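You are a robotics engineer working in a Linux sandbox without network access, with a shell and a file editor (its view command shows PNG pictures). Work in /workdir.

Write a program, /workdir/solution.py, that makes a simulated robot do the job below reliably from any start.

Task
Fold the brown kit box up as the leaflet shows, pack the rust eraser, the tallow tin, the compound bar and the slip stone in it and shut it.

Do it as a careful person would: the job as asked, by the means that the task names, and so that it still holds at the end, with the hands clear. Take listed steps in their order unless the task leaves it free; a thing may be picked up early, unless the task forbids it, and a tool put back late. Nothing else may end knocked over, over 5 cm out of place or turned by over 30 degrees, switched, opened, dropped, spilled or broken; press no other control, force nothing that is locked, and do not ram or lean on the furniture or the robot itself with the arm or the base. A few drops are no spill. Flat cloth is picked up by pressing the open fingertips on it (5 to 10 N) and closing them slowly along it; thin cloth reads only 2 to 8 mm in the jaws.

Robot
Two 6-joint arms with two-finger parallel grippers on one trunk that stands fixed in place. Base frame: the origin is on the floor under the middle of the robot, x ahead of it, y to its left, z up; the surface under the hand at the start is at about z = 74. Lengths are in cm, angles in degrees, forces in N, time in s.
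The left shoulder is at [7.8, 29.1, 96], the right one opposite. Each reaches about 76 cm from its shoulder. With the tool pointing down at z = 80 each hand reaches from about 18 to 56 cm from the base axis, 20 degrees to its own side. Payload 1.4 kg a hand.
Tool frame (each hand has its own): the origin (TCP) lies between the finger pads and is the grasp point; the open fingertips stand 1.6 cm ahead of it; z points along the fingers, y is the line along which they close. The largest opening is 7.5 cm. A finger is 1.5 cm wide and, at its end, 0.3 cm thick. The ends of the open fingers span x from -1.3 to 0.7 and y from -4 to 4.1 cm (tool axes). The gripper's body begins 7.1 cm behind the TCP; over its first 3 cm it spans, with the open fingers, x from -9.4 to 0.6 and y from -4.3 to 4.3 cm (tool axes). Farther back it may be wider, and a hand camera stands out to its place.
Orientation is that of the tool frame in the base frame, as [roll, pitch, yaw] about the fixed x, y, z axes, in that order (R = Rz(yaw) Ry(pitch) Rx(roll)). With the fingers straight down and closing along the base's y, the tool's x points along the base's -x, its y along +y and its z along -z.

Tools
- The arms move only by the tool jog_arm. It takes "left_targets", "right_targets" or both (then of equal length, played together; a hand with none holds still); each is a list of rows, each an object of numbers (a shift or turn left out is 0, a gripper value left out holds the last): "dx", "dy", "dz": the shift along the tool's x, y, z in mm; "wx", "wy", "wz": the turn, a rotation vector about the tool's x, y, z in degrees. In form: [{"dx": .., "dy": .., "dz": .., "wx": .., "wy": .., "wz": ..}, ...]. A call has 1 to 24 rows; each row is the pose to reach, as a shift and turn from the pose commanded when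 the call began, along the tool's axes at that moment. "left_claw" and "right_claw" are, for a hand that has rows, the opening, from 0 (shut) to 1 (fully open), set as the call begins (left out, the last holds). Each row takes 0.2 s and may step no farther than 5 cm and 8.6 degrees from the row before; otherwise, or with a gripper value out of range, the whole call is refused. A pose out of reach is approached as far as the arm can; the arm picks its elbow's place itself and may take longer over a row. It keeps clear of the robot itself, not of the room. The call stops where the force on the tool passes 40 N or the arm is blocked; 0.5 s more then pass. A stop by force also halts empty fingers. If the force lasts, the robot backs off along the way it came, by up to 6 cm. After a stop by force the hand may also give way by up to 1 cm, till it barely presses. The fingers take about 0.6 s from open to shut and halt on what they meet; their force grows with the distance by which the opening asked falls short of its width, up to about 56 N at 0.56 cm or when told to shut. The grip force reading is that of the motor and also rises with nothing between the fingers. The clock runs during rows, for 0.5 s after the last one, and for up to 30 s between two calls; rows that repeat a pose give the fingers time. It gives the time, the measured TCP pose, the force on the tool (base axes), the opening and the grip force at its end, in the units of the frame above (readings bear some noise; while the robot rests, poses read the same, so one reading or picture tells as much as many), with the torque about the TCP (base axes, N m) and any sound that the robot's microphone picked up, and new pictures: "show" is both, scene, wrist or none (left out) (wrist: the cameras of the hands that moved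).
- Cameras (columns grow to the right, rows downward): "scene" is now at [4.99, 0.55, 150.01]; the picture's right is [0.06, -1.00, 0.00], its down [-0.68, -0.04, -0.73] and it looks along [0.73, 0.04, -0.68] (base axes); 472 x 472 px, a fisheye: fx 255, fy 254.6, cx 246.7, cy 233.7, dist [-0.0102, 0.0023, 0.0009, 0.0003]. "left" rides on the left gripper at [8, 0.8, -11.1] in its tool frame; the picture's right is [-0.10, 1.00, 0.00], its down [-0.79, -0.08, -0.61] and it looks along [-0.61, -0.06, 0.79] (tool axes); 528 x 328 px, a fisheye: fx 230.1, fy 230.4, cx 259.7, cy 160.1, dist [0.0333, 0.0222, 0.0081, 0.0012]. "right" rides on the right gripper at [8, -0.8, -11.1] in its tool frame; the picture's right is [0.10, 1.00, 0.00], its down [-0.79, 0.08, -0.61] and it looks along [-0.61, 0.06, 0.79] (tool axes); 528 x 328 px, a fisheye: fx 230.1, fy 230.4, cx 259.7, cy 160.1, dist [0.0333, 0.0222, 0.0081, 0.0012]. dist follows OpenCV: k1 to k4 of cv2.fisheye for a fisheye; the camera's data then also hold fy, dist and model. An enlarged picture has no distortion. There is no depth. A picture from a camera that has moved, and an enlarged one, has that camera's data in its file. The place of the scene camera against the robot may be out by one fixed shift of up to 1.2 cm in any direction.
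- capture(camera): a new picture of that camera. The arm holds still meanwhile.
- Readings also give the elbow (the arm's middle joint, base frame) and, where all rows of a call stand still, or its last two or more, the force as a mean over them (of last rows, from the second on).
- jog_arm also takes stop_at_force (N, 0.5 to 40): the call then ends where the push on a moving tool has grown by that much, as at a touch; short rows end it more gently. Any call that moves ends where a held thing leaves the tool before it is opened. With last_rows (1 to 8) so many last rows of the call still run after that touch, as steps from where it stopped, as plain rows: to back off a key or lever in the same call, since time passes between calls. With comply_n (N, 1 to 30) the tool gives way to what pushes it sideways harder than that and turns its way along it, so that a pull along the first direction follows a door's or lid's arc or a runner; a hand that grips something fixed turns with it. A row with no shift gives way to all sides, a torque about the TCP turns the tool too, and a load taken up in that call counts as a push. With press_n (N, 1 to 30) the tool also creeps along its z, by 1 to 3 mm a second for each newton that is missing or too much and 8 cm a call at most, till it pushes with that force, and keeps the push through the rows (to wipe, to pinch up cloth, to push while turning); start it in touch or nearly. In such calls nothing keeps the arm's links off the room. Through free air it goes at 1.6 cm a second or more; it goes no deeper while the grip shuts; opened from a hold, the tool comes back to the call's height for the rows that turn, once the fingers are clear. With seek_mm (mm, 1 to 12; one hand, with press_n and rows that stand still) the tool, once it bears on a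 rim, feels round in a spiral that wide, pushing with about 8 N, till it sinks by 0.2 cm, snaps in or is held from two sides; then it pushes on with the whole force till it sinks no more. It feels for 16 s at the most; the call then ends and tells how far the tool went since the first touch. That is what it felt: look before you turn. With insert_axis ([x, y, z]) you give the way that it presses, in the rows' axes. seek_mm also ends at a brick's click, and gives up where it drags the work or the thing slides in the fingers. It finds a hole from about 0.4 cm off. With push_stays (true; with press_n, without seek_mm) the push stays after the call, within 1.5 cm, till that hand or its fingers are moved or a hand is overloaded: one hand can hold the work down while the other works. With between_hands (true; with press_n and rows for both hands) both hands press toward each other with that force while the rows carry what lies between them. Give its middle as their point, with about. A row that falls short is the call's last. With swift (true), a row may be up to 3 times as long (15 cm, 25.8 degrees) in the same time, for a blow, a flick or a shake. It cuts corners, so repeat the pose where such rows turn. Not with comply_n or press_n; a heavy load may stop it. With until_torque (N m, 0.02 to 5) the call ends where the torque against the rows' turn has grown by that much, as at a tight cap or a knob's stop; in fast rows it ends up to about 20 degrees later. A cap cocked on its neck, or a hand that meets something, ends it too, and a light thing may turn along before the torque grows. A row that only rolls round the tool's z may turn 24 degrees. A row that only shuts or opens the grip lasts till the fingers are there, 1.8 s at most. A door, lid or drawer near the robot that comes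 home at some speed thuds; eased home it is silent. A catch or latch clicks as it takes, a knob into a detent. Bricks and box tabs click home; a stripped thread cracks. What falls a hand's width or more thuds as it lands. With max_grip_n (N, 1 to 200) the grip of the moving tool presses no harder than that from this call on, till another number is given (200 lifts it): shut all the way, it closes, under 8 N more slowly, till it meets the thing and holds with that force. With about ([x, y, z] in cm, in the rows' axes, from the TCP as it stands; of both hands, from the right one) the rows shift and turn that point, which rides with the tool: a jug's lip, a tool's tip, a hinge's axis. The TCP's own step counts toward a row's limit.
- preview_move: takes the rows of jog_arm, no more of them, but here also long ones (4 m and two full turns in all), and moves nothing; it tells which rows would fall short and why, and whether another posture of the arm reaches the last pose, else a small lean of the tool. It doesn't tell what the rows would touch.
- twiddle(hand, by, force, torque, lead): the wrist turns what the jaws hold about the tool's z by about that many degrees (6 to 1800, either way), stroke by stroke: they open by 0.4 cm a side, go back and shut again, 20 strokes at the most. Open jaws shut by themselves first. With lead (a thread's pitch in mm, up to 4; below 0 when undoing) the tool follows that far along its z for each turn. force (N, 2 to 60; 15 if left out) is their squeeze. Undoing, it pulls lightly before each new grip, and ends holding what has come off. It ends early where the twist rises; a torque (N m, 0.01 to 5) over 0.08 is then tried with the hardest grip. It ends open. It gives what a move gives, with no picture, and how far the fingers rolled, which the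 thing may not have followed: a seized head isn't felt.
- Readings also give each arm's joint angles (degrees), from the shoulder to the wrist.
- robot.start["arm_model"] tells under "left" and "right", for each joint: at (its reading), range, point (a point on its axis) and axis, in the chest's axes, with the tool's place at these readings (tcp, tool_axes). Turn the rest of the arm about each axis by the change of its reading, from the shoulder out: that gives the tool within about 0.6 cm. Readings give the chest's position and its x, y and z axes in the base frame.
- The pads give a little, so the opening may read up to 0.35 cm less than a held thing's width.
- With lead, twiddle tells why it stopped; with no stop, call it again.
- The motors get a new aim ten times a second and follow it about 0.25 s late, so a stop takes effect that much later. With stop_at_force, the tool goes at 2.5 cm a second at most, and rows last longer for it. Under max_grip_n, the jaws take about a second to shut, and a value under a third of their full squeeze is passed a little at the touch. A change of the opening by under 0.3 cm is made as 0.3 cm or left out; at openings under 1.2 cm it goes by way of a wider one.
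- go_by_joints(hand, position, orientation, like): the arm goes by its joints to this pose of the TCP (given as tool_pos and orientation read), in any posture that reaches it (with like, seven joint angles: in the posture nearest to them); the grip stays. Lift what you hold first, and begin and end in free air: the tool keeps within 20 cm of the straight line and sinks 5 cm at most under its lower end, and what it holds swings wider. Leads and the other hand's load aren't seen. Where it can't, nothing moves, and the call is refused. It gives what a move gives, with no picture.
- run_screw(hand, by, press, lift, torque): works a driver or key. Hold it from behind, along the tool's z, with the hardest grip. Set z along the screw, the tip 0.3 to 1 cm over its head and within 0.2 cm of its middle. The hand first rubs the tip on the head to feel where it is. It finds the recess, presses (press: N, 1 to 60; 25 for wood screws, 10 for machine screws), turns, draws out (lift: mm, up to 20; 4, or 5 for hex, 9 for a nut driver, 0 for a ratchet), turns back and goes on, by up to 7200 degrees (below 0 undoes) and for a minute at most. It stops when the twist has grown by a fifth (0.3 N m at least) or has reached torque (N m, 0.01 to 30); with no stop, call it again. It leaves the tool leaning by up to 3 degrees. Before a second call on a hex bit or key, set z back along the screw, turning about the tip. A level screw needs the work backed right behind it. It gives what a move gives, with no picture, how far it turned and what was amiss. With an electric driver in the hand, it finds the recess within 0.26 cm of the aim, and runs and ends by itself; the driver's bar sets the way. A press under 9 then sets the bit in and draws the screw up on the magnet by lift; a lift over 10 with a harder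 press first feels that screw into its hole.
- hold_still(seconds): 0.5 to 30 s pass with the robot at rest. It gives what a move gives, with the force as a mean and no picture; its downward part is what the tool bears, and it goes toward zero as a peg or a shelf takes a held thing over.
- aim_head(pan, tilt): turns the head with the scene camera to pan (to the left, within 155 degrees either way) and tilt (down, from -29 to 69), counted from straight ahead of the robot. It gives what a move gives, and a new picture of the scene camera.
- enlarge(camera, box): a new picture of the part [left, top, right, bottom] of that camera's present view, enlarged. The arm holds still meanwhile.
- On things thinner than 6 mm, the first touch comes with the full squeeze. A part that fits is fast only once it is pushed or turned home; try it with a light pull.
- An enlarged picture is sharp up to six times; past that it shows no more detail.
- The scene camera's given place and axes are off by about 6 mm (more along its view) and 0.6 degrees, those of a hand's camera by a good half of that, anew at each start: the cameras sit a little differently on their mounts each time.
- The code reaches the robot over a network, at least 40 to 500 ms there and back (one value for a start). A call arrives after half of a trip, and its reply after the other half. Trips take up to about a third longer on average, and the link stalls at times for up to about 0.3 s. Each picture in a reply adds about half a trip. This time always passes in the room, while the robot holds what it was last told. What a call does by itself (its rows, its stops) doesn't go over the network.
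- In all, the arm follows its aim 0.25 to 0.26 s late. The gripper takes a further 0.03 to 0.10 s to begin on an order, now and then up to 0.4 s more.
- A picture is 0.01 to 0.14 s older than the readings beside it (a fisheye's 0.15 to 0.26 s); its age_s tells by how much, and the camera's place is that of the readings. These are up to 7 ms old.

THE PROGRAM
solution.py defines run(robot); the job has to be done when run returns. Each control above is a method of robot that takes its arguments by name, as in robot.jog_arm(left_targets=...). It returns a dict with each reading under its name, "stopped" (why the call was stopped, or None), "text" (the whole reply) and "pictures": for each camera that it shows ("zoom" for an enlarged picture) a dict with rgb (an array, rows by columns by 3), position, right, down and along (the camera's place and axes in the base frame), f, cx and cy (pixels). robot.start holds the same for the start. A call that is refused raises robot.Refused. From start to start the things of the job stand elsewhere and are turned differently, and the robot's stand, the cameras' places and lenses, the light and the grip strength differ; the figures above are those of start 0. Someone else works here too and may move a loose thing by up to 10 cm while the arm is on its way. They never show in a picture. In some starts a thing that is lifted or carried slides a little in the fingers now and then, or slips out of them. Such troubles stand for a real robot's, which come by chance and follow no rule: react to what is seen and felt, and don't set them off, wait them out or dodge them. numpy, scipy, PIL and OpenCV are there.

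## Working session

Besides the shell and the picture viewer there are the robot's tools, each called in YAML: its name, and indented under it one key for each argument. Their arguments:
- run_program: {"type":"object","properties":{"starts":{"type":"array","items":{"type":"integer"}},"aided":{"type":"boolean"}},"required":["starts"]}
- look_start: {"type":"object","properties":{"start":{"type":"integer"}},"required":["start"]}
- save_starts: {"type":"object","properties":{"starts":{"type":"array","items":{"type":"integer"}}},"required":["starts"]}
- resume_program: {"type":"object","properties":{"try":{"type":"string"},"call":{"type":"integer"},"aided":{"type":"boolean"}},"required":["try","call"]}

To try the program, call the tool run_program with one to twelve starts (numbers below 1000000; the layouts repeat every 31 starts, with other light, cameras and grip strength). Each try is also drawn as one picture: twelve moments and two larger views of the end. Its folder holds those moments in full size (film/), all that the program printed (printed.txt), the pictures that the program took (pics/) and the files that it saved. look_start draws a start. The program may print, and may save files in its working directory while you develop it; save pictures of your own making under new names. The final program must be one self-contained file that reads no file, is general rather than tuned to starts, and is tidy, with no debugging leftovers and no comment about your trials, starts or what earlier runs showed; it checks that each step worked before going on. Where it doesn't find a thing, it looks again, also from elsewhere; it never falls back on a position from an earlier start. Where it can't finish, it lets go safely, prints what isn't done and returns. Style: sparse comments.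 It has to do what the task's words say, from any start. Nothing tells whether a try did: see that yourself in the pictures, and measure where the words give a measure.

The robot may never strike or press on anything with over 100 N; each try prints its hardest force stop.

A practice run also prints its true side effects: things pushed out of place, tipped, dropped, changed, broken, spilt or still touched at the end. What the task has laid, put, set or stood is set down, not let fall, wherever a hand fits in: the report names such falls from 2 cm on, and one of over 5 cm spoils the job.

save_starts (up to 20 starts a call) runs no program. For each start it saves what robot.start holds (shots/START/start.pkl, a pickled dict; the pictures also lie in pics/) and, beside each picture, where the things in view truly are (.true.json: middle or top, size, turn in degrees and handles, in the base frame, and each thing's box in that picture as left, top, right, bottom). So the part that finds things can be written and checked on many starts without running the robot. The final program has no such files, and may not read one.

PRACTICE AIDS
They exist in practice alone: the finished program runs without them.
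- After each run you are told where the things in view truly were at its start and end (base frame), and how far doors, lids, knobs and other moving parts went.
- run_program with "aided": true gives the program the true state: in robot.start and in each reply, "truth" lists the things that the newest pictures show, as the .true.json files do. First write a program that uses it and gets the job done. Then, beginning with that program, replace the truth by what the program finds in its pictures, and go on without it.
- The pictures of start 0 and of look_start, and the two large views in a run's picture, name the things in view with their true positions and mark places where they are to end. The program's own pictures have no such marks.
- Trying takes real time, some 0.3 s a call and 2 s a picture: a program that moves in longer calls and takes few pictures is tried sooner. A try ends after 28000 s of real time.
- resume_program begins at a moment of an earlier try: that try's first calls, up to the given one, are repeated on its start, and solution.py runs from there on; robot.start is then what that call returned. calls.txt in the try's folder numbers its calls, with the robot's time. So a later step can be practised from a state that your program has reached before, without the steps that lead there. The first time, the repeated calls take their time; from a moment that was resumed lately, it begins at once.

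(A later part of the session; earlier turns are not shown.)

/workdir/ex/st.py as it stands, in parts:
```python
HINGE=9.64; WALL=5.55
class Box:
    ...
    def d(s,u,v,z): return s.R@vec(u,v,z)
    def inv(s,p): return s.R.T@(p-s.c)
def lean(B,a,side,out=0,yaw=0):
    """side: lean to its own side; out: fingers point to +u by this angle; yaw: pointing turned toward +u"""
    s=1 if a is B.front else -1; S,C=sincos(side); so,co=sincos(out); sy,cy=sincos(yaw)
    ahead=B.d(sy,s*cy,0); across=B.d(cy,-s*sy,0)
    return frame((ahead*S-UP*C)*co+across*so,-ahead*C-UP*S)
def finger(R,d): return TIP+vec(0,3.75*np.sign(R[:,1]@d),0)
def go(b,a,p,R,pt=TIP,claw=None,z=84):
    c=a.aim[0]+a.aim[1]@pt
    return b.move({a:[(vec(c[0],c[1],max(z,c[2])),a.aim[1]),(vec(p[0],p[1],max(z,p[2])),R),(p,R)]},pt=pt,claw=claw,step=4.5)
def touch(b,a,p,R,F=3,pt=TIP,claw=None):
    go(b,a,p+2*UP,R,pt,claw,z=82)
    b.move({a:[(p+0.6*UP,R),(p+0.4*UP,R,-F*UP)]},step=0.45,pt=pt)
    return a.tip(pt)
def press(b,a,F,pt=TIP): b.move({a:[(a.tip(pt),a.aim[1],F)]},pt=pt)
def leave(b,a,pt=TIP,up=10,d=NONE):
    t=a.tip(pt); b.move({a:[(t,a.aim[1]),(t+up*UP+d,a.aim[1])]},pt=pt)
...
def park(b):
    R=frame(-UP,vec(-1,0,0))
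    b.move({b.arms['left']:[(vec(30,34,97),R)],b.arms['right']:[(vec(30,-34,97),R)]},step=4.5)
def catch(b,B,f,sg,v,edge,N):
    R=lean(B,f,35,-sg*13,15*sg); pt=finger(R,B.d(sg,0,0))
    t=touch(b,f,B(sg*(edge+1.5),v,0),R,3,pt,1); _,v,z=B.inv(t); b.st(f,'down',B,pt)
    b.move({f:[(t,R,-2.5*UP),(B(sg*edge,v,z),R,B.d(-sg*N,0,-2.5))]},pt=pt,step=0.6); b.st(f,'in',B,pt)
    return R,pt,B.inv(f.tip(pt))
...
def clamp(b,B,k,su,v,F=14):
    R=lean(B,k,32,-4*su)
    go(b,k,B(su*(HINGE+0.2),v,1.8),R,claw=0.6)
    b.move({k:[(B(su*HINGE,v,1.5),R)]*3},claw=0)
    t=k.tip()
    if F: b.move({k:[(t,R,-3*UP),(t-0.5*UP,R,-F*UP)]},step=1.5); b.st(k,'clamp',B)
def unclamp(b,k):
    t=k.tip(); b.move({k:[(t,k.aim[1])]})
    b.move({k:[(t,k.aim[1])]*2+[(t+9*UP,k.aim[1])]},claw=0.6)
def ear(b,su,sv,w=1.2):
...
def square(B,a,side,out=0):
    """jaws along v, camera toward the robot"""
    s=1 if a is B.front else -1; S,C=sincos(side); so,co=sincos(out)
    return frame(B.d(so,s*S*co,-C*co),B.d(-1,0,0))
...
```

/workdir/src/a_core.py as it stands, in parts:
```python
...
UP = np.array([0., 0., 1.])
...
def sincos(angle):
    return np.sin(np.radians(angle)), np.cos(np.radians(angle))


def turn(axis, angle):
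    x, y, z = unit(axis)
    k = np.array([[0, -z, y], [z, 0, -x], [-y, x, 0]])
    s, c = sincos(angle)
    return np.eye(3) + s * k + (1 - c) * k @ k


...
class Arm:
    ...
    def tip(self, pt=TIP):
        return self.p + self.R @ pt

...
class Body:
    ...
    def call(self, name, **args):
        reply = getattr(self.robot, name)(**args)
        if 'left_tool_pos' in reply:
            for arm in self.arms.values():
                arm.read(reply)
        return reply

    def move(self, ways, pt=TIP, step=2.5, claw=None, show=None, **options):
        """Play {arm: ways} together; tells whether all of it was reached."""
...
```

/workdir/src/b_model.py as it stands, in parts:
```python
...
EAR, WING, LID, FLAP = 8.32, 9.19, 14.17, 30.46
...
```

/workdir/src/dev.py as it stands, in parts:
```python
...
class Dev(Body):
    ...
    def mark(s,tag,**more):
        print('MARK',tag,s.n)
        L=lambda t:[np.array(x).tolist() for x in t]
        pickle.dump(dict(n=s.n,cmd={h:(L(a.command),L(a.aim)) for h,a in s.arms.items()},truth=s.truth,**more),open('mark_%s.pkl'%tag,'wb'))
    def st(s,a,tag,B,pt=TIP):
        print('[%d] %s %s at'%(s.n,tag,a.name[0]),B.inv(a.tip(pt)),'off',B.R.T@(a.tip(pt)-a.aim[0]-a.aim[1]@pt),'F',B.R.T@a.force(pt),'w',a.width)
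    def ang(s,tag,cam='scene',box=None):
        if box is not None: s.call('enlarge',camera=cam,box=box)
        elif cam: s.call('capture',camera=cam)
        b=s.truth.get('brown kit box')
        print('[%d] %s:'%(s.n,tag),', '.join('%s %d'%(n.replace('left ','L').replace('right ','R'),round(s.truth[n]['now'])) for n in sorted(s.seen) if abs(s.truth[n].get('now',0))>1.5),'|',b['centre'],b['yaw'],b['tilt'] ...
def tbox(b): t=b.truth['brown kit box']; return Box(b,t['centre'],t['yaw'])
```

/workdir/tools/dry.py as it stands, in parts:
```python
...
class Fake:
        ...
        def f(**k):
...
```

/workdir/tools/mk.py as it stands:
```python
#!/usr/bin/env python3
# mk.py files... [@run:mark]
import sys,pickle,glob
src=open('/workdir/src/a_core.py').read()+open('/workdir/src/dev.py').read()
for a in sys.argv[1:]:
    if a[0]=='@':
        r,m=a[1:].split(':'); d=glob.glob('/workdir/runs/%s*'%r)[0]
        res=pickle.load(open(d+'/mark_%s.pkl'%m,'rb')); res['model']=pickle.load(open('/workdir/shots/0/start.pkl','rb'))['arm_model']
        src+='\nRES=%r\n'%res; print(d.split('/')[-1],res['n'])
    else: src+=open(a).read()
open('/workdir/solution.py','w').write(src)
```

```bash
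cd /workdir; sed -i "s#src=open('/workdir/src/a_core.py').read()+#src=open('/workdir/src/a_core.py').read()+open('/workdir/src/b_model.py').read()+#" tools/mk.py; sed -i 's/^HINGE=9.64; WALL=5.55/HINGE=9.64/' ex/st.py
cat > ex/lid.py <<'E'
def prewing(b,sg,top=34):
    B=tbox(b); f,k=B.front,B.back
    touch(b,k,B(sg*10.7,24,0.3),lean(B,k,30,10 if sg>0 else -5),4,claw=0); press(b,k,-15*UP); b.st(k,'hold',B)
    clamp(b,B,f,-sg,3,0)
    H=B(sg*WING,0,0); t=f.tip(); R=f.aim[1]; ax=np.cross(B.d(-sg,0,0),UP)
    def W(a,F): Q=turn(ax,a); return H+Q@(t-H),Q@R,Q@UP*F
    b.move({f:[W(a,min(a/4,2)) for a in (4,8,12,20,top)]},step=1.5,show='scene'); b.ang('tilt',None); b.st(f,'top',B)
    b.call('hold_still',seconds=2)
    b.move({f:[W(20,1),W(10,0)]},step=1.5)
    b.move({k:[(k.tip(),k.aim[1],-2*UP),(k.tip()+3*UP,k.aim[1])],f:[W(10,0),W(5,0),W(0,0)]},step=1); unclamp(b,f); leave(b,k); b.ang('set')
def wing(b,sg,top=165):
    B=tbox(b); k,f=B.front,B.back; L=4.66
    go(b,f,B(0,30,12),lean(B,f,30))
    touch(b,k,B(-sg*5,18.5,0.3),square(B,k,28),4,claw=0); press(b,k,B.d(sg*3,0,-16)); b.st(k,'hold',B)
    R,pt,(u,v,z)=catch(b,B,f,sg,25.5,13.8,4); u0=sg*u-L+0.1
    def arc(a,F):
        s,c=sincos(a); r=L-1.0*np.clip((a-60)/30,0,1); drop=1.0*np.clip((90-a)/30,0,1)
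        s2,c2=sincos(max(a,60)); return B(sg*(u0+r*c),v,z+r*s-drop),R,B.d(-sg*F*s2,0,F*c2)
    b.move({f:[arc(15,7),arc(30,7.5),arc(45,6.5),arc(60,6)]},pt=pt,step=1,show='wrist'); b.ang('lift',None); b.st(f,'60',B,pt)
    b.move({f:[arc(a,6) for a in (75,90,110,130)]+[arc(top,9)]},pt=pt,step=1.2,show='wrist'); b.st(f,'flat',B,pt); b.ang('flat',None); b.call('hold_still',seconds=10)
    b.move({f:[arc(a,2) for a in (135,115,90)]+[(B(sg*(u0+2.5),v,z+5),R),(B(sg*(u0+2.5),v,z+9),R)]},pt=pt,step=1.5)
    leave(b,k); b.ang('wing')
def preflap(b,top=30):
    B=tbox(b); f,k=B.front,B.back
    touch(b,k,B(0,32,0.3),lean(B,k,30),4,claw=0); press(b,k,-15*UP); b.st(k,'hold',B)
    clamp(b,B,f,-1,3,0)
    H=B(0,FLAP,0); t=f.tip(); R=f.aim[1]; ax=np.cross(B.d(0,-1,0),UP)
    def W(a,F): Q=turn(ax,a); return H+Q@(t-H),Q@R,Q@UP*F
    b.move({f:[W(a,min(a/4,1.5)) for a in (4,8,12,20,top)]},step=1.5,show='scene'); b.ang('tilt',None); b.st(f,'top',B)
    b.call('hold_still',seconds=2)
    b.move({f:[W(20,1),W(10,0)]},step=1.5)
    b.move({k:[(k.tip(),k.aim[1],-2*UP),(k.tip()+3*UP,k.aim[1])],f:[W(10,0),W(5,0),W(0,0)]},step=1); unclamp(b,f); leave(b,k); b.ang('set')
def flap(b,top=165):
    B=tbox(b); k,f=B.front,B.back; L=4.6
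    go(b,f,B(0,36,12),square(B,f,25))
    touch(b,k,B(0,17,0.3),square(B,k,28),4,claw=0); press(b,k,B.d(0,3,-16)); b.st(k,'hold',B)
    R=square(B,f,25); pt=finger(R,B.d(0,1,0))
    t=touch(b,f,B(0,36.5,0),R,3,pt,1); z=B.inv(t)[2]
    b.move({f:[(t,R,-2*UP),(B(0,34.6,z),R,B.d(0,-4,-2))]},pt=pt,step=0.6); b.st(f,'in',B,pt); v0=B.inv(f.tip(pt))[1]-L+0.4
    def arc(a,F):
        s,c=sincos(a); r=L-1.0*np.clip((a-45)/30,0,1); drop=1.0*np.clip((75-a)/30,0,1)
        s2,c2=sincos(max(a,55)); return B(0,v0+r*c-drop*0.45,z+r*s-drop),R,B.d(0,-F*s2,F*c2)
    b.move({f:[arc(15,7),arc(30,7.5),arc(45,7),arc(60,7)]},pt=pt,step=1,show='wrist'); b.ang('lift',None); b.st(f,'60',B,pt)
    b.move({f:[arc(a,7) for a in (75,90,110,130)]+[arc(top,10)]},pt=pt,step=1.2,show='wrist'); b.st(f,'flat',B,pt); b.ang('flat',None); b.call('hold_still',seconds=10)
    b.move({f:[arc(a,2) for a in (135,115,90)]+[(B(0,v0+2.5,z+5),R),(B(0,v0+2.5,z+9),R)]},pt=pt,step=1.5)
    leave(b,k); b.ang('flap')
E
cat > ex/e13.py <<'E'
def run(robot):
    b=Dev(robot)
    ear(b,-1,1); park(b); b.ang('e'); b.mark('ear')
    prewing(b,1); wing(b,1); b.mark('w1'); prewing(b,-1); wing(b,-1); b.mark('w2'); preflap(b); flap(b); park(b); b.ang('e'); b.mark('flap')
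E
tools/mk.py ex/st.py ex/lid.py ex/e13.py @035:seat; python3 tools/dry.py 38 -12.3 -4
```

```text
035_start1 171
   ! 176 go:290 ear:352 run:460 [('deck', 0.9, 'q', 'finger', 6.0)]
   ! 179 ear:356 run:460 [('arms', 1.8, 'q', 'finger', 'body', 1.0)]
   ! 180 ear:357 run:460 [('arms', 1.7, 'q', 'finger', 'body', 0.0)]
MARK ear 183
MARK w1 207
   ! 209 touch:293 prewing:414 run:461 [('arms', 1.9, 'q', 'body', 'finger', 3.0)]
   ! 210 press:295 prewing:414 run:461 [('arms', 1.9, 'q', 'body', 'finger', 0.0)]
   ! 211 go:290 clamp:338 prewing:415 [('arms', 0.5, 'q', 'body', 'finger', 0.0)]
MARK w2 231
MARK flap 256
```

```bash
cd /workdir; ls; wc -l src/* ex/st.py ex/lid.py ex/e13.py; cat src/a_core.py src/dev.py
```

```text
ex
pics
runs
shots
solution.py
src
start0
tools
  192 src/a_core.py
   45 src/b_model.py
   36 src/dev.py
  138 ex/st.py
   46 ex/lid.py
    4 ex/e13.py
  461 total
import numpy as np
import cv2
from scipy.optimize import least_squares
from scipy.spatial.transform import Rotation as Rot

# Lengths are in cm, angles in degrees, forces in N.
HANDS = ('left', 'right')
UP = np.array([0., 0., 1.])
NONE = np.zeros(3)
TIP = np.array([-0.3, 0., 1.6])             # middle of the fingertips, tool frame
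JOINTS = [0, 1, 3, 4, 5, 6]                 # the third joint is fixed
STIFFNESS = np.radians([8000, 8000, 8000, 1000, 1000, 1000])    # N cm per degree
FRICTION = np.array([45., 55., 80., 10., 10., 7.])              # N cm
MAX_LEAD = 9.3                              # farther ahead of the hand, a command counts as blocked


class Failed(Exception):
    pass


def vec(*a):
    return np.array(a, float)


def unit(v):
    return np.asarray(v, float) / max(np.linalg.norm(v), 1e-9)


def sincos(angle):
    return np.sin(np.radians(angle)), np.cos(np.radians(angle))


def turn(axis, angle):
    x, y, z = unit(axis)
    k = np.array([[0, -z, y], [z, 0, -x], [-y, x, 0]])
    s, c = sincos(angle)
    return np.eye(3) + s * k + (1 - c) * k @ k


def rotvec(R):
    return np.degrees(Rot.from_matrix(R).as_rotvec())


def frame(z, x):
    """Tool axes with the fingers along z and the camera toward x."""
    z = unit(z)
    x = unit(x - z * (z @ x))
    return np.c_[x, np.cross(z, x), z]


class Arm:
    """One arm's kinematics, and what it was last told."""

    def __init__(self, name, model, chest):
        self.name = name
        self.at = np.array(model['at'])[JOINTS]
        self.range = np.array(model['range'], float)[JOINTS]
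        self.points = np.array(model['point'])[JOINTS] + chest
        self.axes = np.array(model['axis'])[JOINTS]
        self.home = np.array(model['tcp']) + chest, Rot.from_matrix(np.array(model['tool_axes']).T).as_matrix()

    def read(self, reply):
        self.p = vec(*reply[self.name + '_tool_pos'])
        self.R = Rot.from_euler('xyz', reply[self.name + '_orientation'], degrees=True).as_matrix()
        self.q = np.array(reply[self.name + '_joint angles'])[JOINTS]
        self.width = reply[self.name + '_grip_width']

    def settle(self):
        self.command = self.p, self.R
        self.aim = self.p, self.R, NONE

    def tip(self, pt=TIP):
        return self.p + self.R @ pt

    def fk(self, q):
        R, t, points, axes = np.eye(3), NONE, [], []
        for point, axis, angle in zip(self.points, self.axes, q - self.at):
            points.append(R @ point + t)
            axes.append(R @ unit(axis))
            Q = turn(axes[-1], angle)
            R, t = Q @ R, Q @ (t - points[-1]) + points[-1]
        return R @ self.home[0] + t, R @ self.home[1], np.array(points), np.array(axes)

    def ik(self, p, R, q=None):
        q = np.array(self.q if q is None else q, float)
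        low, high = self.range.T
        for _ in range(50):
            c, Rc, points, axes = self.fk(q)
            error = np.r_[p - c, 15 * np.radians(rotvec(R @ Rc.T))]
            if np.linalg.norm(error) < 0.005:
                break
            J = np.vstack([np.cross(axes, c - points).T, 15 * axes.T])
            for _ in range(2):
                step = np.degrees(np.linalg.solve(J.T @ J + 0.5 * np.eye(6), J.T @ error))
                J[:, (q <= low) & (step < 0) | (q >= high) & (step > 0)] = 0
            q = np.clip(q + step * min(1, 25 / max(np.abs(step).max(), 1e-9)), low, high)
        return q, np.linalg.norm(error)

    def loaded(self, p, R, force, pt, q):
        """The pose to command so that the soft joints rest at (p, R) while pt pushes with force."""
        q, _ = self.ik(p, R, q)
        if not force.any():
            return (p, R), q
        p0, R0, points, axes = self.fk(q)
        give = np.cross(axes, p0 + R0 @ pt - points) @ force / STIFFNESS
        lead = np.linalg.norm(self.fk(q + give)[0] - p0)
        p1, R1 = self.fk(q + give * min(1, MAX_LEAD / lead))[:2]
        return (p + p1 - p0, R1 @ R0.T @ R), q

    def force(self, pt=TIP):
        """The push at pt, from how far the joints have given."""
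        q, _ = self.ik(self.p, self.R)
        told, _ = self.ik(*self.command, q)
        _, _, points, axes = self.fk(q)
        J = np.cross(axes, self.tip(pt) - points)
        return np.linalg.lstsq(J / FRICTION[:, None], (told - q) * STIFFNESS / FRICTION, rcond=None)[0]

    def path(self, ways, pt, step):
        """Rows through the ways (place of pt, orientation, push), each as (command, aim)."""
        rows, q = [], self.q
        command, (p, R, force) = self.command, self.aim
        for way in ways:
            start, end, end_force = p + R @ pt, way[0], way[2] if len(way) > 2 else NONE
            swing = rotvec(R.T @ way[1])
            n = int(max(np.linalg.norm(end - start) / step, np.linalg.norm(swing) / 8,
                        np.linalg.norm(end_force - force) / (2 * step))) + 1
            while True:
                part, last = [], command
                for t in np.arange(1, n + 1) / n:
                    Rt = R @ Rot.from_rotvec(np.radians(swing) * t).as_matrix()
                    aim = start + (end - start) * t - Rt @ pt, Rt, force + (end_force - force) * t
                    pose, q = self.loaded(*aim, pt, q)
                    if np.linalg.norm(pose[0] - last[0]) > 4.9 or np.linalg.norm(rotvec(last[1].T @ pose[1])) > 8.4:
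                        break
                    part.append((pose, aim))
                    last = pose
                else:
                    break
                n += 1 + n // 4
                if n > 200:
                    raise Failed('the %s arm finds no smooth way' % self.name)
            rows += part
            command, (p, R, force) = rows[-1]
        return rows


class Body:
    """The robot: both arms, moved along ways with a chosen push."""

    def __init__(self, robot):
        self.robot = robot
        start = robot.start
        self.arms = {h: Arm(h, start['arm_model'][h], vec(*start['chest position'])) for h in HANDS}
        for arm in self.arms.values():
            arm.read(start)
            arm.settle()

    def call(self, name, **args):
        reply = getattr(self.robot, name)(**args)
        if 'left_tool_pos' in reply:
            for arm in self.arms.values():
                arm.read(reply)
        return reply

    def move(self, ways, pt=TIP, step=2.5, claw=None, show=None, **options):
        """Play {arm: ways} together; tells whether all of it was reached."""
        rows = {arm: arm.path(w, pt[arm] if isinstance(pt, dict) else pt, step) for arm, w in ways.items()}
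        n = max(map(len, rows.values()))
        whole = True
        for first in range(0, n, 24):
            args, last = dict(options), min(first + 24, n)
            if show and last == n:
                args['show'] = show
            for arm, path in rows.items():
                path += path[-1:] * (n - len(path))
                p0, R0 = arm.command
                args[arm.name + '_targets'] = [
                    dict(zip(('dx', 'dy', 'dz', 'wx', 'wy', 'wz'), np.r_[R0.T @ (p - p0) * 10, rotvec(R0.T @ R)].tolist()))
                    for (p, R), _ in path[first:last]]
                if claw is not None:
                    args[arm.name + '_claw'] = float(claw)
            self.planned = {arm: path[first:last] for arm, path in rows.items()}
            self.reply = self.call('jog_arm', **args)
            for arm in self.arms.values():
                if self.reply['stopped'] or arm.name + ' hand out of reach' in self.reply['text']:
                    arm.settle()
                    whole = False
                elif arm in rows:
                    arm.command, arm.aim = rows[arm][last - 1]
            if not whole:
                break
        return whole

# ---- development only ----
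import pickle
np.set_printoptions(precision=1,suppress=True,linewidth=200)
RES={}
class Dev(Body):
    def __init__(s,robot):
        if RES: robot.start.setdefault('arm_model',RES['model'])
        s.n=0; s.truth={}; s.seen=[]
        super().__init__(robot)
        if RES:
            s.n=RES['n']; s.truth=RES['truth']
            for h,(c,a) in RES['cmd'].items(): s.arms[h].command=tuple(map(np.array,c)); s.arms[h].aim=tuple(map(np.array,a))
        s.note(robot.start)
    def note(s,r):
        if r.get('truth'):
            s.seen=[t['name'].replace('brown kit box ','') for t in r['truth']]
            s.truth.update(zip(s.seen,r['truth']))
    def call(s,name,**k):
        s.n+=1; r=super().call(name,**k); s.note(r)
        extra=[l[:170] for l in r['text'].split('\n') if l and not l.startswith(('t:','left_','right_','chest','head','stops so far','stopped in')) and 'joints allow' not in l]
        if 'click' in r['text'] or 'sound' in r['text']: print('  SOUND',[l for l in r['text'].split('\n') if 'click' in l or 'sound' in l],[k for k in r if 'sound' in k or 'hear' in k])
        if name=='jog_arm' and (extra or r['stopped']): print('  [%d]'%s.n,(r['stopped'] or '')[:90],*extra)
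        return r
    def mark(s,tag,**more):
        print('MARK',tag,s.n)
        L=lambda t:[np.array(x).tolist() for x in t]
        pickle.dump(dict(n=s.n,cmd={h:(L(a.command),L(a.aim)) for h,a in s.arms.items()},truth=s.truth,**more),open('mark_%s.pkl'%tag,'wb'))
    def st(s,a,tag,B,pt=TIP):
        print('[%d] %s %s at'%(s.n,tag,a.name[0]),B.inv(a.tip(pt)),'off',B.R.T@(a.tip(pt)-a.aim[0]-a.aim[1]@pt),'F',B.R.T@a.force(pt),'w',a.width)
    def ang(s,tag,cam='scene',box=None):
        if box is not None: s.call('enlarge',camera=cam,box=box)
        elif cam: s.call('capture',camera=cam)
        b=s.truth.get('brown kit box')
        print('[%d] %s:'%(s.n,tag),', '.join('%s %d'%(n.replace('left ','L').replace('right ','R'),round(s.truth[n]['now'])) for n in sorted(s.seen) if abs(s.truth[n].get('now',0))>1.5),'|',b['centre'],b['yaw'],b['tilt'])
def tbox(b): t=b.truth['brown kit box']; return Box(b,t['centre'],t['yaw'])
```

```bash
cd /workdir; cat src/b_model.py ex/st.py ex/lid.py ex/e13.py
```

```text
# The blank, laid flat: u runs across it, v from the front wall to the lid, from the middle of the base.
SIDE, END, WALL = 9.64, 8.66, 5.52          # the base's creases and the walls' height
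EAR, WING, LID, FLAP = 8.32, 9.19, 14.17, 30.46
CARD = 0.3


def strip(v0, v1, half0, half1=None):
    return [(-half0, v0), (half0, v0), (half1 or half0, v1), (-(half1 or half0), v1)]


def make_panels():
    """name: (parent, a point on its crease, the way out from the crease, outline)"""
    panels = {
        'base': (None, (0, 0), (0, 1), strip(-END, END, SIDE)),
        'front': ('base', (0, -END), (0, -1), strip(-END, -LID, 9.6)),
        'top': ('front', (0, -LID), (0, -1), strip(-LID, -14.84, 9.4)),
        'inner': ('top', (0, -14.84), (0, -1), strip(-14.84, -20.2, 9.2)),
        'back': ('base', (0, END), (0, 1), strip(END, LID, 9.6)),
        'lid': ('back', (0, LID), (0, 1), strip(LID, FLAP, WING)),
        'flap': ('lid', (0, FLAP), (0, 1), strip(FLAP, 35.05, 8.8, 7.6))}
    wing = [(WING, 14.7), (10.3, 15), (11.5, 16), (12.7, 17.5), (13.85, 19.8), (13.85, 27.7), (WING, 29.5)]
    ear = [(9.9, EAR), (15, EAR), (15, 12.1), (14.1, 14.15), (9.9, 14.15)]
    for s in (-1, 1):
        side = [(s * SIDE, -EAR), (s * 15.2, -EAR), (s * 15.2, EAR), (s * SIDE, EAR)]
        panels['side', s] = 'base', (s * SIDE, 0), (s, 0), side
        panels['wing', s] = 'lid', (s * WING, 0), (s, 0), [(s * u, v) for u, v in wing]
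        for e in (-1, 1):
            panels['ear', s, e] = ('side', s), (0, e * EAR), (0, e), [(s * u, e * v) for u, v in ear]
    return panels


PANELS = make_panels()


def folded(angles):
    """Each panel's (rotation, shift) from the flat blank, with the creases at these angles."""
    poses = {None: (np.eye(3), NONE)}
    for name, (parent, point, out, _) in PANELS.items():
        R, t = poses[parent]
        point = vec(*point, CARD / 2)
        Q = turn((out[1], -out[0], 0), angles.get(name, 0))
        poses[name] = R @ Q, t + R @ (point - Q @ point)
    return poses
HINGE=9.64
class Box:
    def __init__(s,b,c,yaw):
        s.c=vec(c[0],c[1],74.0); s.R=turn(UP,yaw); s.front,s.back=b.arms['right'],b.arms['left']
        if s.R[0,0]<0: s.R[:,0]*=-1; s.front,s.back=s.back,s.front
    def __call__(s,u,v,z): return s.c+s.R@vec(u,v,z)
    def d(s,u,v,z): return s.R@vec(u,v,z)
    def inv(s,p): return s.R.T@(p-s.c)
def lean(B,a,side,out=0,yaw=0):
    """side: lean to its own side; out: fingers point to +u by this angle; yaw: pointing turned toward +u"""
    s=1 if a is B.front else -1; S,C=sincos(side); so,co=sincos(out); sy,cy=sincos(yaw)
    ahead=B.d(sy,s*cy,0); across=B.d(cy,-s*sy,0)
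    return frame((ahead*S-UP*C)*co+across*so,-ahead*C-UP*S)
def finger(R,d): return TIP+vec(0,3.75*np.sign(R[:,1]@d),0)
def go(b,a,p,R,pt=TIP,claw=None,z=84):
    c=a.aim[0]+a.aim[1]@pt
    return b.move({a:[(vec(c[0],c[1],max(z,c[2])),a.aim[1]),(vec(p[0],p[1],max(z,p[2])),R),(p,R)]},pt=pt,claw=claw,step=4.5)
def touch(b,a,p,R,F=3,pt=TIP,claw=None):
    go(b,a,p+2*UP,R,pt,claw,z=82)
    b.move({a:[(p+0.6*UP,R),(p+0.4*UP,R,-F*UP)]},step=0.45,pt=pt)
    return a.tip(pt)
def press(b,a,F,pt=TIP): b.move({a:[(a.tip(pt),a.aim[1],F)]},pt=pt)
def leave(b,a,pt=TIP,up=10,d=NONE):
    t=a.tip(pt); b.move({a:[(t,a.aim[1]),(t+up*UP+d,a.aim[1])]},pt=pt)
def away(b,B,a):
    s=-1 if a is B.front else 1
    go(b,a,B(0,s*16,12),lean(B,a,30,10))
def park(b):
    R=frame(-UP,vec(-1,0,0))
    b.move({b.arms['left']:[(vec(30,34,97),R)],b.arms['right']:[(vec(30,-34,97),R)]},step=4.5)
def catch(b,B,f,sg,v,edge,N):
    R=lean(B,f,35,-sg*13,15*sg); pt=finger(R,B.d(sg,0,0))
    t=touch(b,f,B(sg*(edge+1.5),v,0),R,3,pt,1); _,v,z=B.inv(t); b.st(f,'down',B,pt)
    b.move({f:[(t,R,-2.5*UP),(B(sg*edge,v,z),R,B.d(-sg*N,0,-2.5))]},pt=pt,step=0.6); b.st(f,'in',B,pt)
    return R,pt,B.inv(f.tip(pt))
def prebreak(b,sg,top=36):
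    """sets the crease of side sg"""
    B=tbox(b); f,k=B.front,B.back
    away(b,B,f)
    touch(b,k,B(sg*11.3,2,0.3),lean(B,k,34,10 if sg>0 else -7),4,claw=0)
    press(b,k,B.d(-sg*3,0,-15)); b.st(k,'hold',B)
    R,pt,(u,v,z)=catch(b,B,f,-sg,B.inv(k.tip())[1]-1,15.2,5)
    L=2*HINGE+WALL; u0=u+sg*L
    def arc(a,along,across):
        s,c=sincos(a); return B(u0-sg*L*c,v,z+L*s),R,B.d(sg*(along*c+across*s),0,-along*s+across*c)
    b.move({f:[arc(0,6,-2)]+[arc(a,6,min(0.3+a/8,1.5)) for a in (2,6,12,20,28,top)]},pt=pt,step=1.5,show='both'); b.ang('lift',None); b.st(f,'top',B,pt)
    b.call('hold_still',seconds=2)
    b.move({f:[arc(25,4,0.5),arc(15,2,0),(arc(15,0,0)[0]-B.d(sg*2.5,0,0),R)]},pt=pt,step=2)
    b.move({k:[(k.tip(),k.aim[1],-2*UP),(k.tip()+2*UP,k.aim[1])]},step=1); leave(b,k,up=6); b.ang('set')
def side(b,sg,hold=20):
    B=tbox(b); f,k=B.front,B.back
    away(b,B,f)
    touch(b,k,B(-sg*3,4,0.3),lean(B,k,34,10 if sg>0 else -7),4,claw=0)
    press(b,k,B.d(sg*3,0,-16)); b.st(k,'hold',B)
    R,pt,(u,v,z)=catch(b,B,f,sg,-3.5,15.1,4); u0=sg*u-WALL+0.1
    def arc(a,F):
        s,c=sincos(a); r=WALL-1.25*np.clip((a-60)/30,0,1); drop=1.2*np.clip((90-a)/30,0,1)
        s2,c2=sincos(max(a,60)); return B(sg*(u0+r*c),v,z+r*s-drop),R,B.d(-sg*F*s2,0,F*c2)
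    b.move({f:[arc(15,7),arc(30,7.5),arc(45,6.5),arc(60,6)]},pt=pt,step=1,show='wrist'); b.ang('lift',None); b.st(f,'60',B,pt)
    b.move({f:[arc(a,6) for a in (75,90,110,130)]+[arc(140,7.5)]},pt=pt,step=1.2,show='wrist'); b.st(f,'flat',B,pt); b.ang('flat',None); b.call('hold_still',seconds=hold)
    b.move({f:[arc(a,2) for a in (135,115,90)]+[(B(sg*(u0+2.5),v,z+5),R),(B(sg*(u0+2.5),v,z+9),R)]},pt=pt,step=1.5)
    leave(b,k); b.ang('side')
def clamp(b,B,k,su,v,F=14):
    R=lean(B,k,32,-4*su)
    go(b,k,B(su*(HINGE+0.2),v,1.8),R,claw=0.6)
    b.move({k:[(B(su*HINGE,v,1.5),R)]*3},claw=0)
    t=k.tip()
    if F: b.move({k:[(t,R,-3*UP),(t-0.5*UP,R,-F*UP)]},step=1.5); b.st(k,'clamp',B)
def unclamp(b,k):
    t=k.tip(); b.move({k:[(t,k.aim[1])]})
    b.move({k:[(t,k.aim[1])]*2+[(t+9*UP,k.aim[1])]},claw=0.6)
def ear(b,su,sv,w=1.2):
    B=tbox(b); h,k=(B.front,B.back) if sv<0 else (B.back,B.front)
    away(b,B,h)
    clamp(b,B,k,su,-sv*4)
    R=lean(B,h,30,0,10*(su>0)); pt=finger(R,B.d(-su,0,0))
    def P(a,F,r=4.0,z=2.5):
        s,c=sincos(a); return (B(su*(HINGE-r*s+1.2*max(c,0)),sv*(8.32+r*c+0.9*s),z),R,B.d(-su*F*c,-sv*F*s,0))
    go(b,h,P(-30,0,4.6)[0],R,pt,1)
    b.move({h:[P(-10,0),P(5,1.5),P(15,2.5),P(35,2.5),P(55,2.5)]},pt=pt,step=1,show='wrist'); b.st(h,'ear',B,pt); b.ang('half',None)
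    b.move({h:[P(a,2.5) for a in (75,95,115,135)]},pt=pt,step=1,show='wrist'); b.st(h,'ear',B,pt); b.ang('swept',None)
    R=lean(B,h,30,0)
    b.move({h:[(B(su*(HINGE-w/2),sv*5,2.8),R)]*6},claw=w/7.5,step=1,show='wrist'); b.st(h,'ear',B); b.ang('pinched',None)
    b.move({h:[(B(su*(HINGE-2),sv*5,3.5),R),(B(su*(HINGE-2),sv*7,5.5),R),(B(su*(HINGE-2),sv*8,9),R)]},claw=1,step=1)
    unclamp(b,k); b.ang('ear')
def drag(b,c,yaw,spots=((0,-11.5),(0,11.5))):
    B=tbox(b); t=b.truth['brown kit box']; T=Box(b,c,yaw); H=(B.front,B.back)
    R={a:lean(B,a,12,15) for a in H}; P={a:B(*s,0.3) for a,s in zip(H,spots)}
    b.move({a:[(P[a]+10*UP,R[a]),(P[a]+2*UP,R[a])] for a in H},claw=0,step=4.5)
    b.move({a:[(P[a]+0.6*UP,R[a]),(P[a]+0.4*UP,R[a],-5*UP)] for a in H},step=0.5)
    L={a:B.inv(a.tip()) for a in H}; W={a:[] for a in H}; n=max(1,int(abs(yaw-t['yaw'])/10+1))
    for a in H:
        pts=[Box(b,B.c+(T.c-B.c)*i/n,t['yaw']+(yaw-t['yaw'])*i/n)(*L[a]) for i in range(n+1)]
        for p,q in zip(pts,pts[1:]):
            F=unit(q-p)*3.3-5*UP
            if not W[a]: W[a].append((p,R[a],F))
            W[a].append((q,R[a],F))
    b.move(W,step=1)
    for a in H: b.st(a,'drag',T)
    b.move({a:[(a.tip(),R[a],-3*UP),(a.tip()+UP,R[a]),(a.tip()+10*UP,R[a])] for a in H}); b.ang('dragged')

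def square(B,a,side,out=0):
    """jaws along v, camera toward the robot"""
    s=1 if a is B.front else -1; S,C=sincos(side); so,co=sincos(out)
    return frame(B.d(so,s*S*co,-C*co),B.d(-1,0,0))
def prefront(b,top=32):
    B=tbox(b); f,k=B.front,B.back
    touch(b,f,B(0,-10.5,0.3),lean(B,f,35),4,claw=0); press(b,f,-15*UP); b.st(f,'hold',B)
    clamp(b,B,k,-1,4.5,0)
    H=B(0,-8.66,0); t=k.tip(); R=k.aim[1]; ax=np.cross(B.d(0,1,0),UP)
    def W(a,F): Q=turn(ax,a); return H+Q@(t-H),Q@R,Q@UP*F
    b.move({k:[W(a,min(a/4,3)) for a in (4,8,12,20,top)]},step=1.5,show='both'); b.ang('tilt',None); b.st(k,'top',B)
    b.call('hold_still',seconds=2)
    b.move({k:[W(20,1),W(10,0)]},step=1.5)
    b.move({f:[(f.tip(),f.aim[1],-2*UP),(f.tip()+B.d(0,-1,3),f.aim[1])],k:[W(10,0),W(5,0),W(0,0)]},step=1); unclamp(b,k); leave(b,f); b.ang('set')
def front(b):
    B=tbox(b); f,k=B.front,B.back
    touch(b,k,B(0,3,0.3),lean(B,k,34),4,claw=0); press(b,k,B.d(0,-2,-16)); b.st(k,'hold',B)
    R=square(B,f,25); pt=finger(R,B.d(0,-1,0))
    t=touch(b,f,B(0,-22,0),R,2,pt,1); z=B.inv(t)[2]
    def A(a,F,r=11.6,drop=0,R=R): s,c=sincos(a); s2,c2=sincos(max(a,55)); return B(0,-8.66-r*c,z+r*s-drop),R,B.d(0,F*s2,F*c2)
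    b.move({f:[(t,R,-1*UP),(B(0,-19.6,z),R,B.d(0,2,-1))]+[A(a,3.5,10.6,1.2) for a in (15,25,35,45,55,65,75)]},pt=pt,step=1.5,show='both'); b.ang('lift',None); b.st(f,'75',B,pt)
    b.move({f:[A(a,1,10.6,1.2) for a in (60,45)]+[(B(0,-22,8),R),(B(0,-22,13),R)]},pt=pt); b.ang('rest'); b.mark('frontup')
def roll(b):
    B=tbox(b); f,k=B.front,B.back
    R=square(B,f,35); pt=finger(R,B.d(0,1,0))+R.T@B.d(0,0.3,0)
    def A(a,F,r=8.6): s,c=sincos(a); return B(0,-8.66-r*c,0.5+r*s),R,B.d(0,F*s,F*c)
    def T(a,F,r,ln,lag=0): s,c=sincos(a); s2,c2=sincos(a-lag); return B(0,-8.4+r*s,6+r*c),square(B,f,ln),B.d(0,F*c2,-F*s2)
    b.move({f:[(B(0,-23,13),R),(B(0,-21,3.5),R),A(25,0),A(45,1.5),A(60,2.5),A(75,3),A(90,3.5)]},pt=pt,step=1.5)
    b.move({f:[T(10,6,3,35),T(30,7,3,30),T(60,7.5,3,22),T(90,8,3,15)]},pt=pt,step=1,show='wrist'); b.ang('over',None); b.st(f,'over',B,pt)
    b.move({f:[T(105,9,3,8,15),T(120,9,3,3,25)]},pt=pt,step=1,show='wrist'); b.ang('120',None); b.st(f,'down',B,pt)
    b.move({f:[T(135,9,3.1,0,25),T(150,8,3.3,0,25)]},pt=pt,step=1,show='wrist'); b.ang('150',None); b.st(f,'down',B,pt)
    R=square(B,f,0)
    b.move({f:[(B(0,-8.3,3),R,-4*UP)]*4},claw=1.3/7.5,step=1,show='wrist'); b.ang('pinched',None); b.st(f,'pinch',B); b.mark('pinch')
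    for w in (1.3,0.95):
        b.move({f:[(B(0,-8.3,2),R,-10*UP)]*4},claw=w/7.5,step=1,show='wrist'); b.ang('pinched',None); b.st(f,'pinch',B)
    b.move({f:[(B(0,-8.3,1.5),R,-20*UP)]*4},claw=0,max_grip_n=25,step=1,show='wrist'); b.ang('pinched',None); b.st(f,'pinch',B)
    b.move({f:[(f.tip(),R)]*2+[(f.tip()+9*UP,R)]},claw=0.5,max_grip_n=200); leave(b,k); b.ang('rolled')
def prewing(b,sg,top=34):
    B=tbox(b); f,k=B.front,B.back
    touch(b,k,B(sg*10.7,24,0.3),lean(B,k,30,10 if sg>0 else -5),4,claw=0); press(b,k,-15*UP); b.st(k,'hold',B)
    clamp(b,B,f,-sg,3,0)
    H=B(sg*WING,0,0); t=f.tip(); R=f.aim[1]; ax=np.cross(B.d(-sg,0,0),UP)
    def W(a,F): Q=turn(ax,a); return H+Q@(t-H),Q@R,Q@UP*F
    b.move({f:[W(a,min(a/4,2)) for a in (4,8,12,20,top)]},step=1.5,show='scene'); b.ang('tilt',None); b.st(f,'top',B)
    b.call('hold_still',seconds=2)
    b.move({f:[W(20,1),W(10,0)]},step=1.5)
    b.move({k:[(k.tip(),k.aim[1],-2*UP),(k.tip()+3*UP,k.aim[1])],f:[W(10,0),W(5,0),W(0,0)]},step=1); unclamp(b,f); leave(b,k); b.ang('set')
def wing(b,sg,top=165):
    B=tbox(b); k,f=B.front,B.back; L=4.66
    go(b,f,B(0,30,12),lean(B,f,30))
    touch(b,k,B(-sg*5,18.5,0.3),square(B,k,28),4,claw=0); press(b,k,B.d(sg*3,0,-16)); b.st(k,'hold',B)
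    R,pt,(u,v,z)=catch(b,B,f,sg,25.5,13.8,4); u0=sg*u-L+0.1
    def arc(a,F):
        s,c=sincos(a); r=L-1.0*np.clip((a-60)/30,0,1); drop=1.0*np.clip((90-a)/30,0,1)
        s2,c2=sincos(max(a,60)); return B(sg*(u0+r*c),v,z+r*s-drop),R,B.d(-sg*F*s2,0,F*c2)
    b.move({f:[arc(15,7),arc(30,7.5),arc(45,6.5),arc(60,6)]},pt=pt,step=1,show='wrist'); b.ang('lift',None); b.st(f,'60',B,pt)
    b.move({f:[arc(a,6) for a in (75,90,110,130)]+[arc(top,9)]},pt=pt,step=1.2,show='wrist'); b.st(f,'flat',B,pt); b.ang('flat',None); b.call('hold_still',seconds=10)
    b.move({f:[arc(a,2) for a in (135,115,90)]+[(B(sg*(u0+2.5),v,z+5),R),(B(sg*(u0+2.5),v,z+9),R)]},pt=pt,step=1.5)
    leave(b,k); b.ang('wing')
def preflap(b,top=30):
    B=tbox(b); f,k=B.front,B.back
    touch(b,k,B(0,32,0.3),lean(B,k,30),4,claw=0); press(b,k,-15*UP); b.st(k,'hold',B)
    clamp(b,B,f,-1,3,0)
    H=B(0,FLAP,0); t=f.tip(); R=f.aim[1]; ax=np.cross(B.d(0,-1,0),UP)
    def W(a,F): Q=turn(ax,a); return H+Q@(t-H),Q@R,Q@UP*F
    b.move({f:[W(a,min(a/4,1.5)) for a in (4,8,12,20,top)]},step=1.5,show='scene'); b.ang('tilt',None); b.st(f,'top',B)
    b.call('hold_still',seconds=2)
    b.move({f:[W(20,1),W(10,0)]},step=1.5)
    b.move({k:[(k.tip(),k.aim[1],-2*UP),(k.tip()+3*UP,k.aim[1])],f:[W(10,0),W(5,0),W(0,0)]},step=1); unclamp(b,f); leave(b,k); b.ang('set')
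def flap(b,top=165):
    B=tbox(b); k,f=B.front,B.back; L=4.6
    go(b,f,B(0,36,12),square(B,f,25))
    touch(b,k,B(0,17,0.3),square(B,k,28),4,claw=0); press(b,k,B.d(0,3,-16)); b.st(k,'hold',B)
    R=square(B,f,25); pt=finger(R,B.d(0,1,0))
    t=touch(b,f,B(0,36.5,0),R,3,pt,1); z=B.inv(t)[2]
    b.move({f:[(t,R,-2*UP),(B(0,34.6,z),R,B.d(0,-4,-2))]},pt=pt,step=0.6); b.st(f,'in',B,pt); v0=B.inv(f.tip(pt))[1]-L+0.4
    def arc(a,F):
        s,c=sincos(a); r=L-1.0*np.clip((a-45)/30,0,1); drop=1.0*np.clip((75-a)/30,0,1)
        s2,c2=sincos(max(a,55)); return B(0,v0+r*c-drop*0.45,z+r*s-drop),R,B.d(0,-F*s2,F*c2)
    b.move({f:[arc(15,7),arc(30,7.5),arc(45,7),arc(60,7)]},pt=pt,step=1,show='wrist'); b.ang('lift',None); b.st(f,'60',B,pt)
    b.move({f:[arc(a,7) for a in (75,90,110,130)]+[arc(top,10)]},pt=pt,step=1.2,show='wrist'); b.st(f,'flat',B,pt); b.ang('flat',None); b.call('hold_still',seconds=10)
    b.move({f:[arc(a,2) for a in (135,115,90)]+[(B(0,v0+2.5,z+5),R),(B(0,v0+2.5,z+9),R)]},pt=pt,step=1.5)
    leave(b,k); b.ang('flap')
def run(robot):
    b=Dev(robot)
    ear(b,-1,1); park(b); b.ang('e'); b.mark('ear')
    prewing(b,1); wing(b,1); b.mark('w1'); prewing(b,-1); wing(b,-1); b.mark('w2'); preflap(b); flap(b); park(b); b.ang('e'); b.mark('flap')
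```

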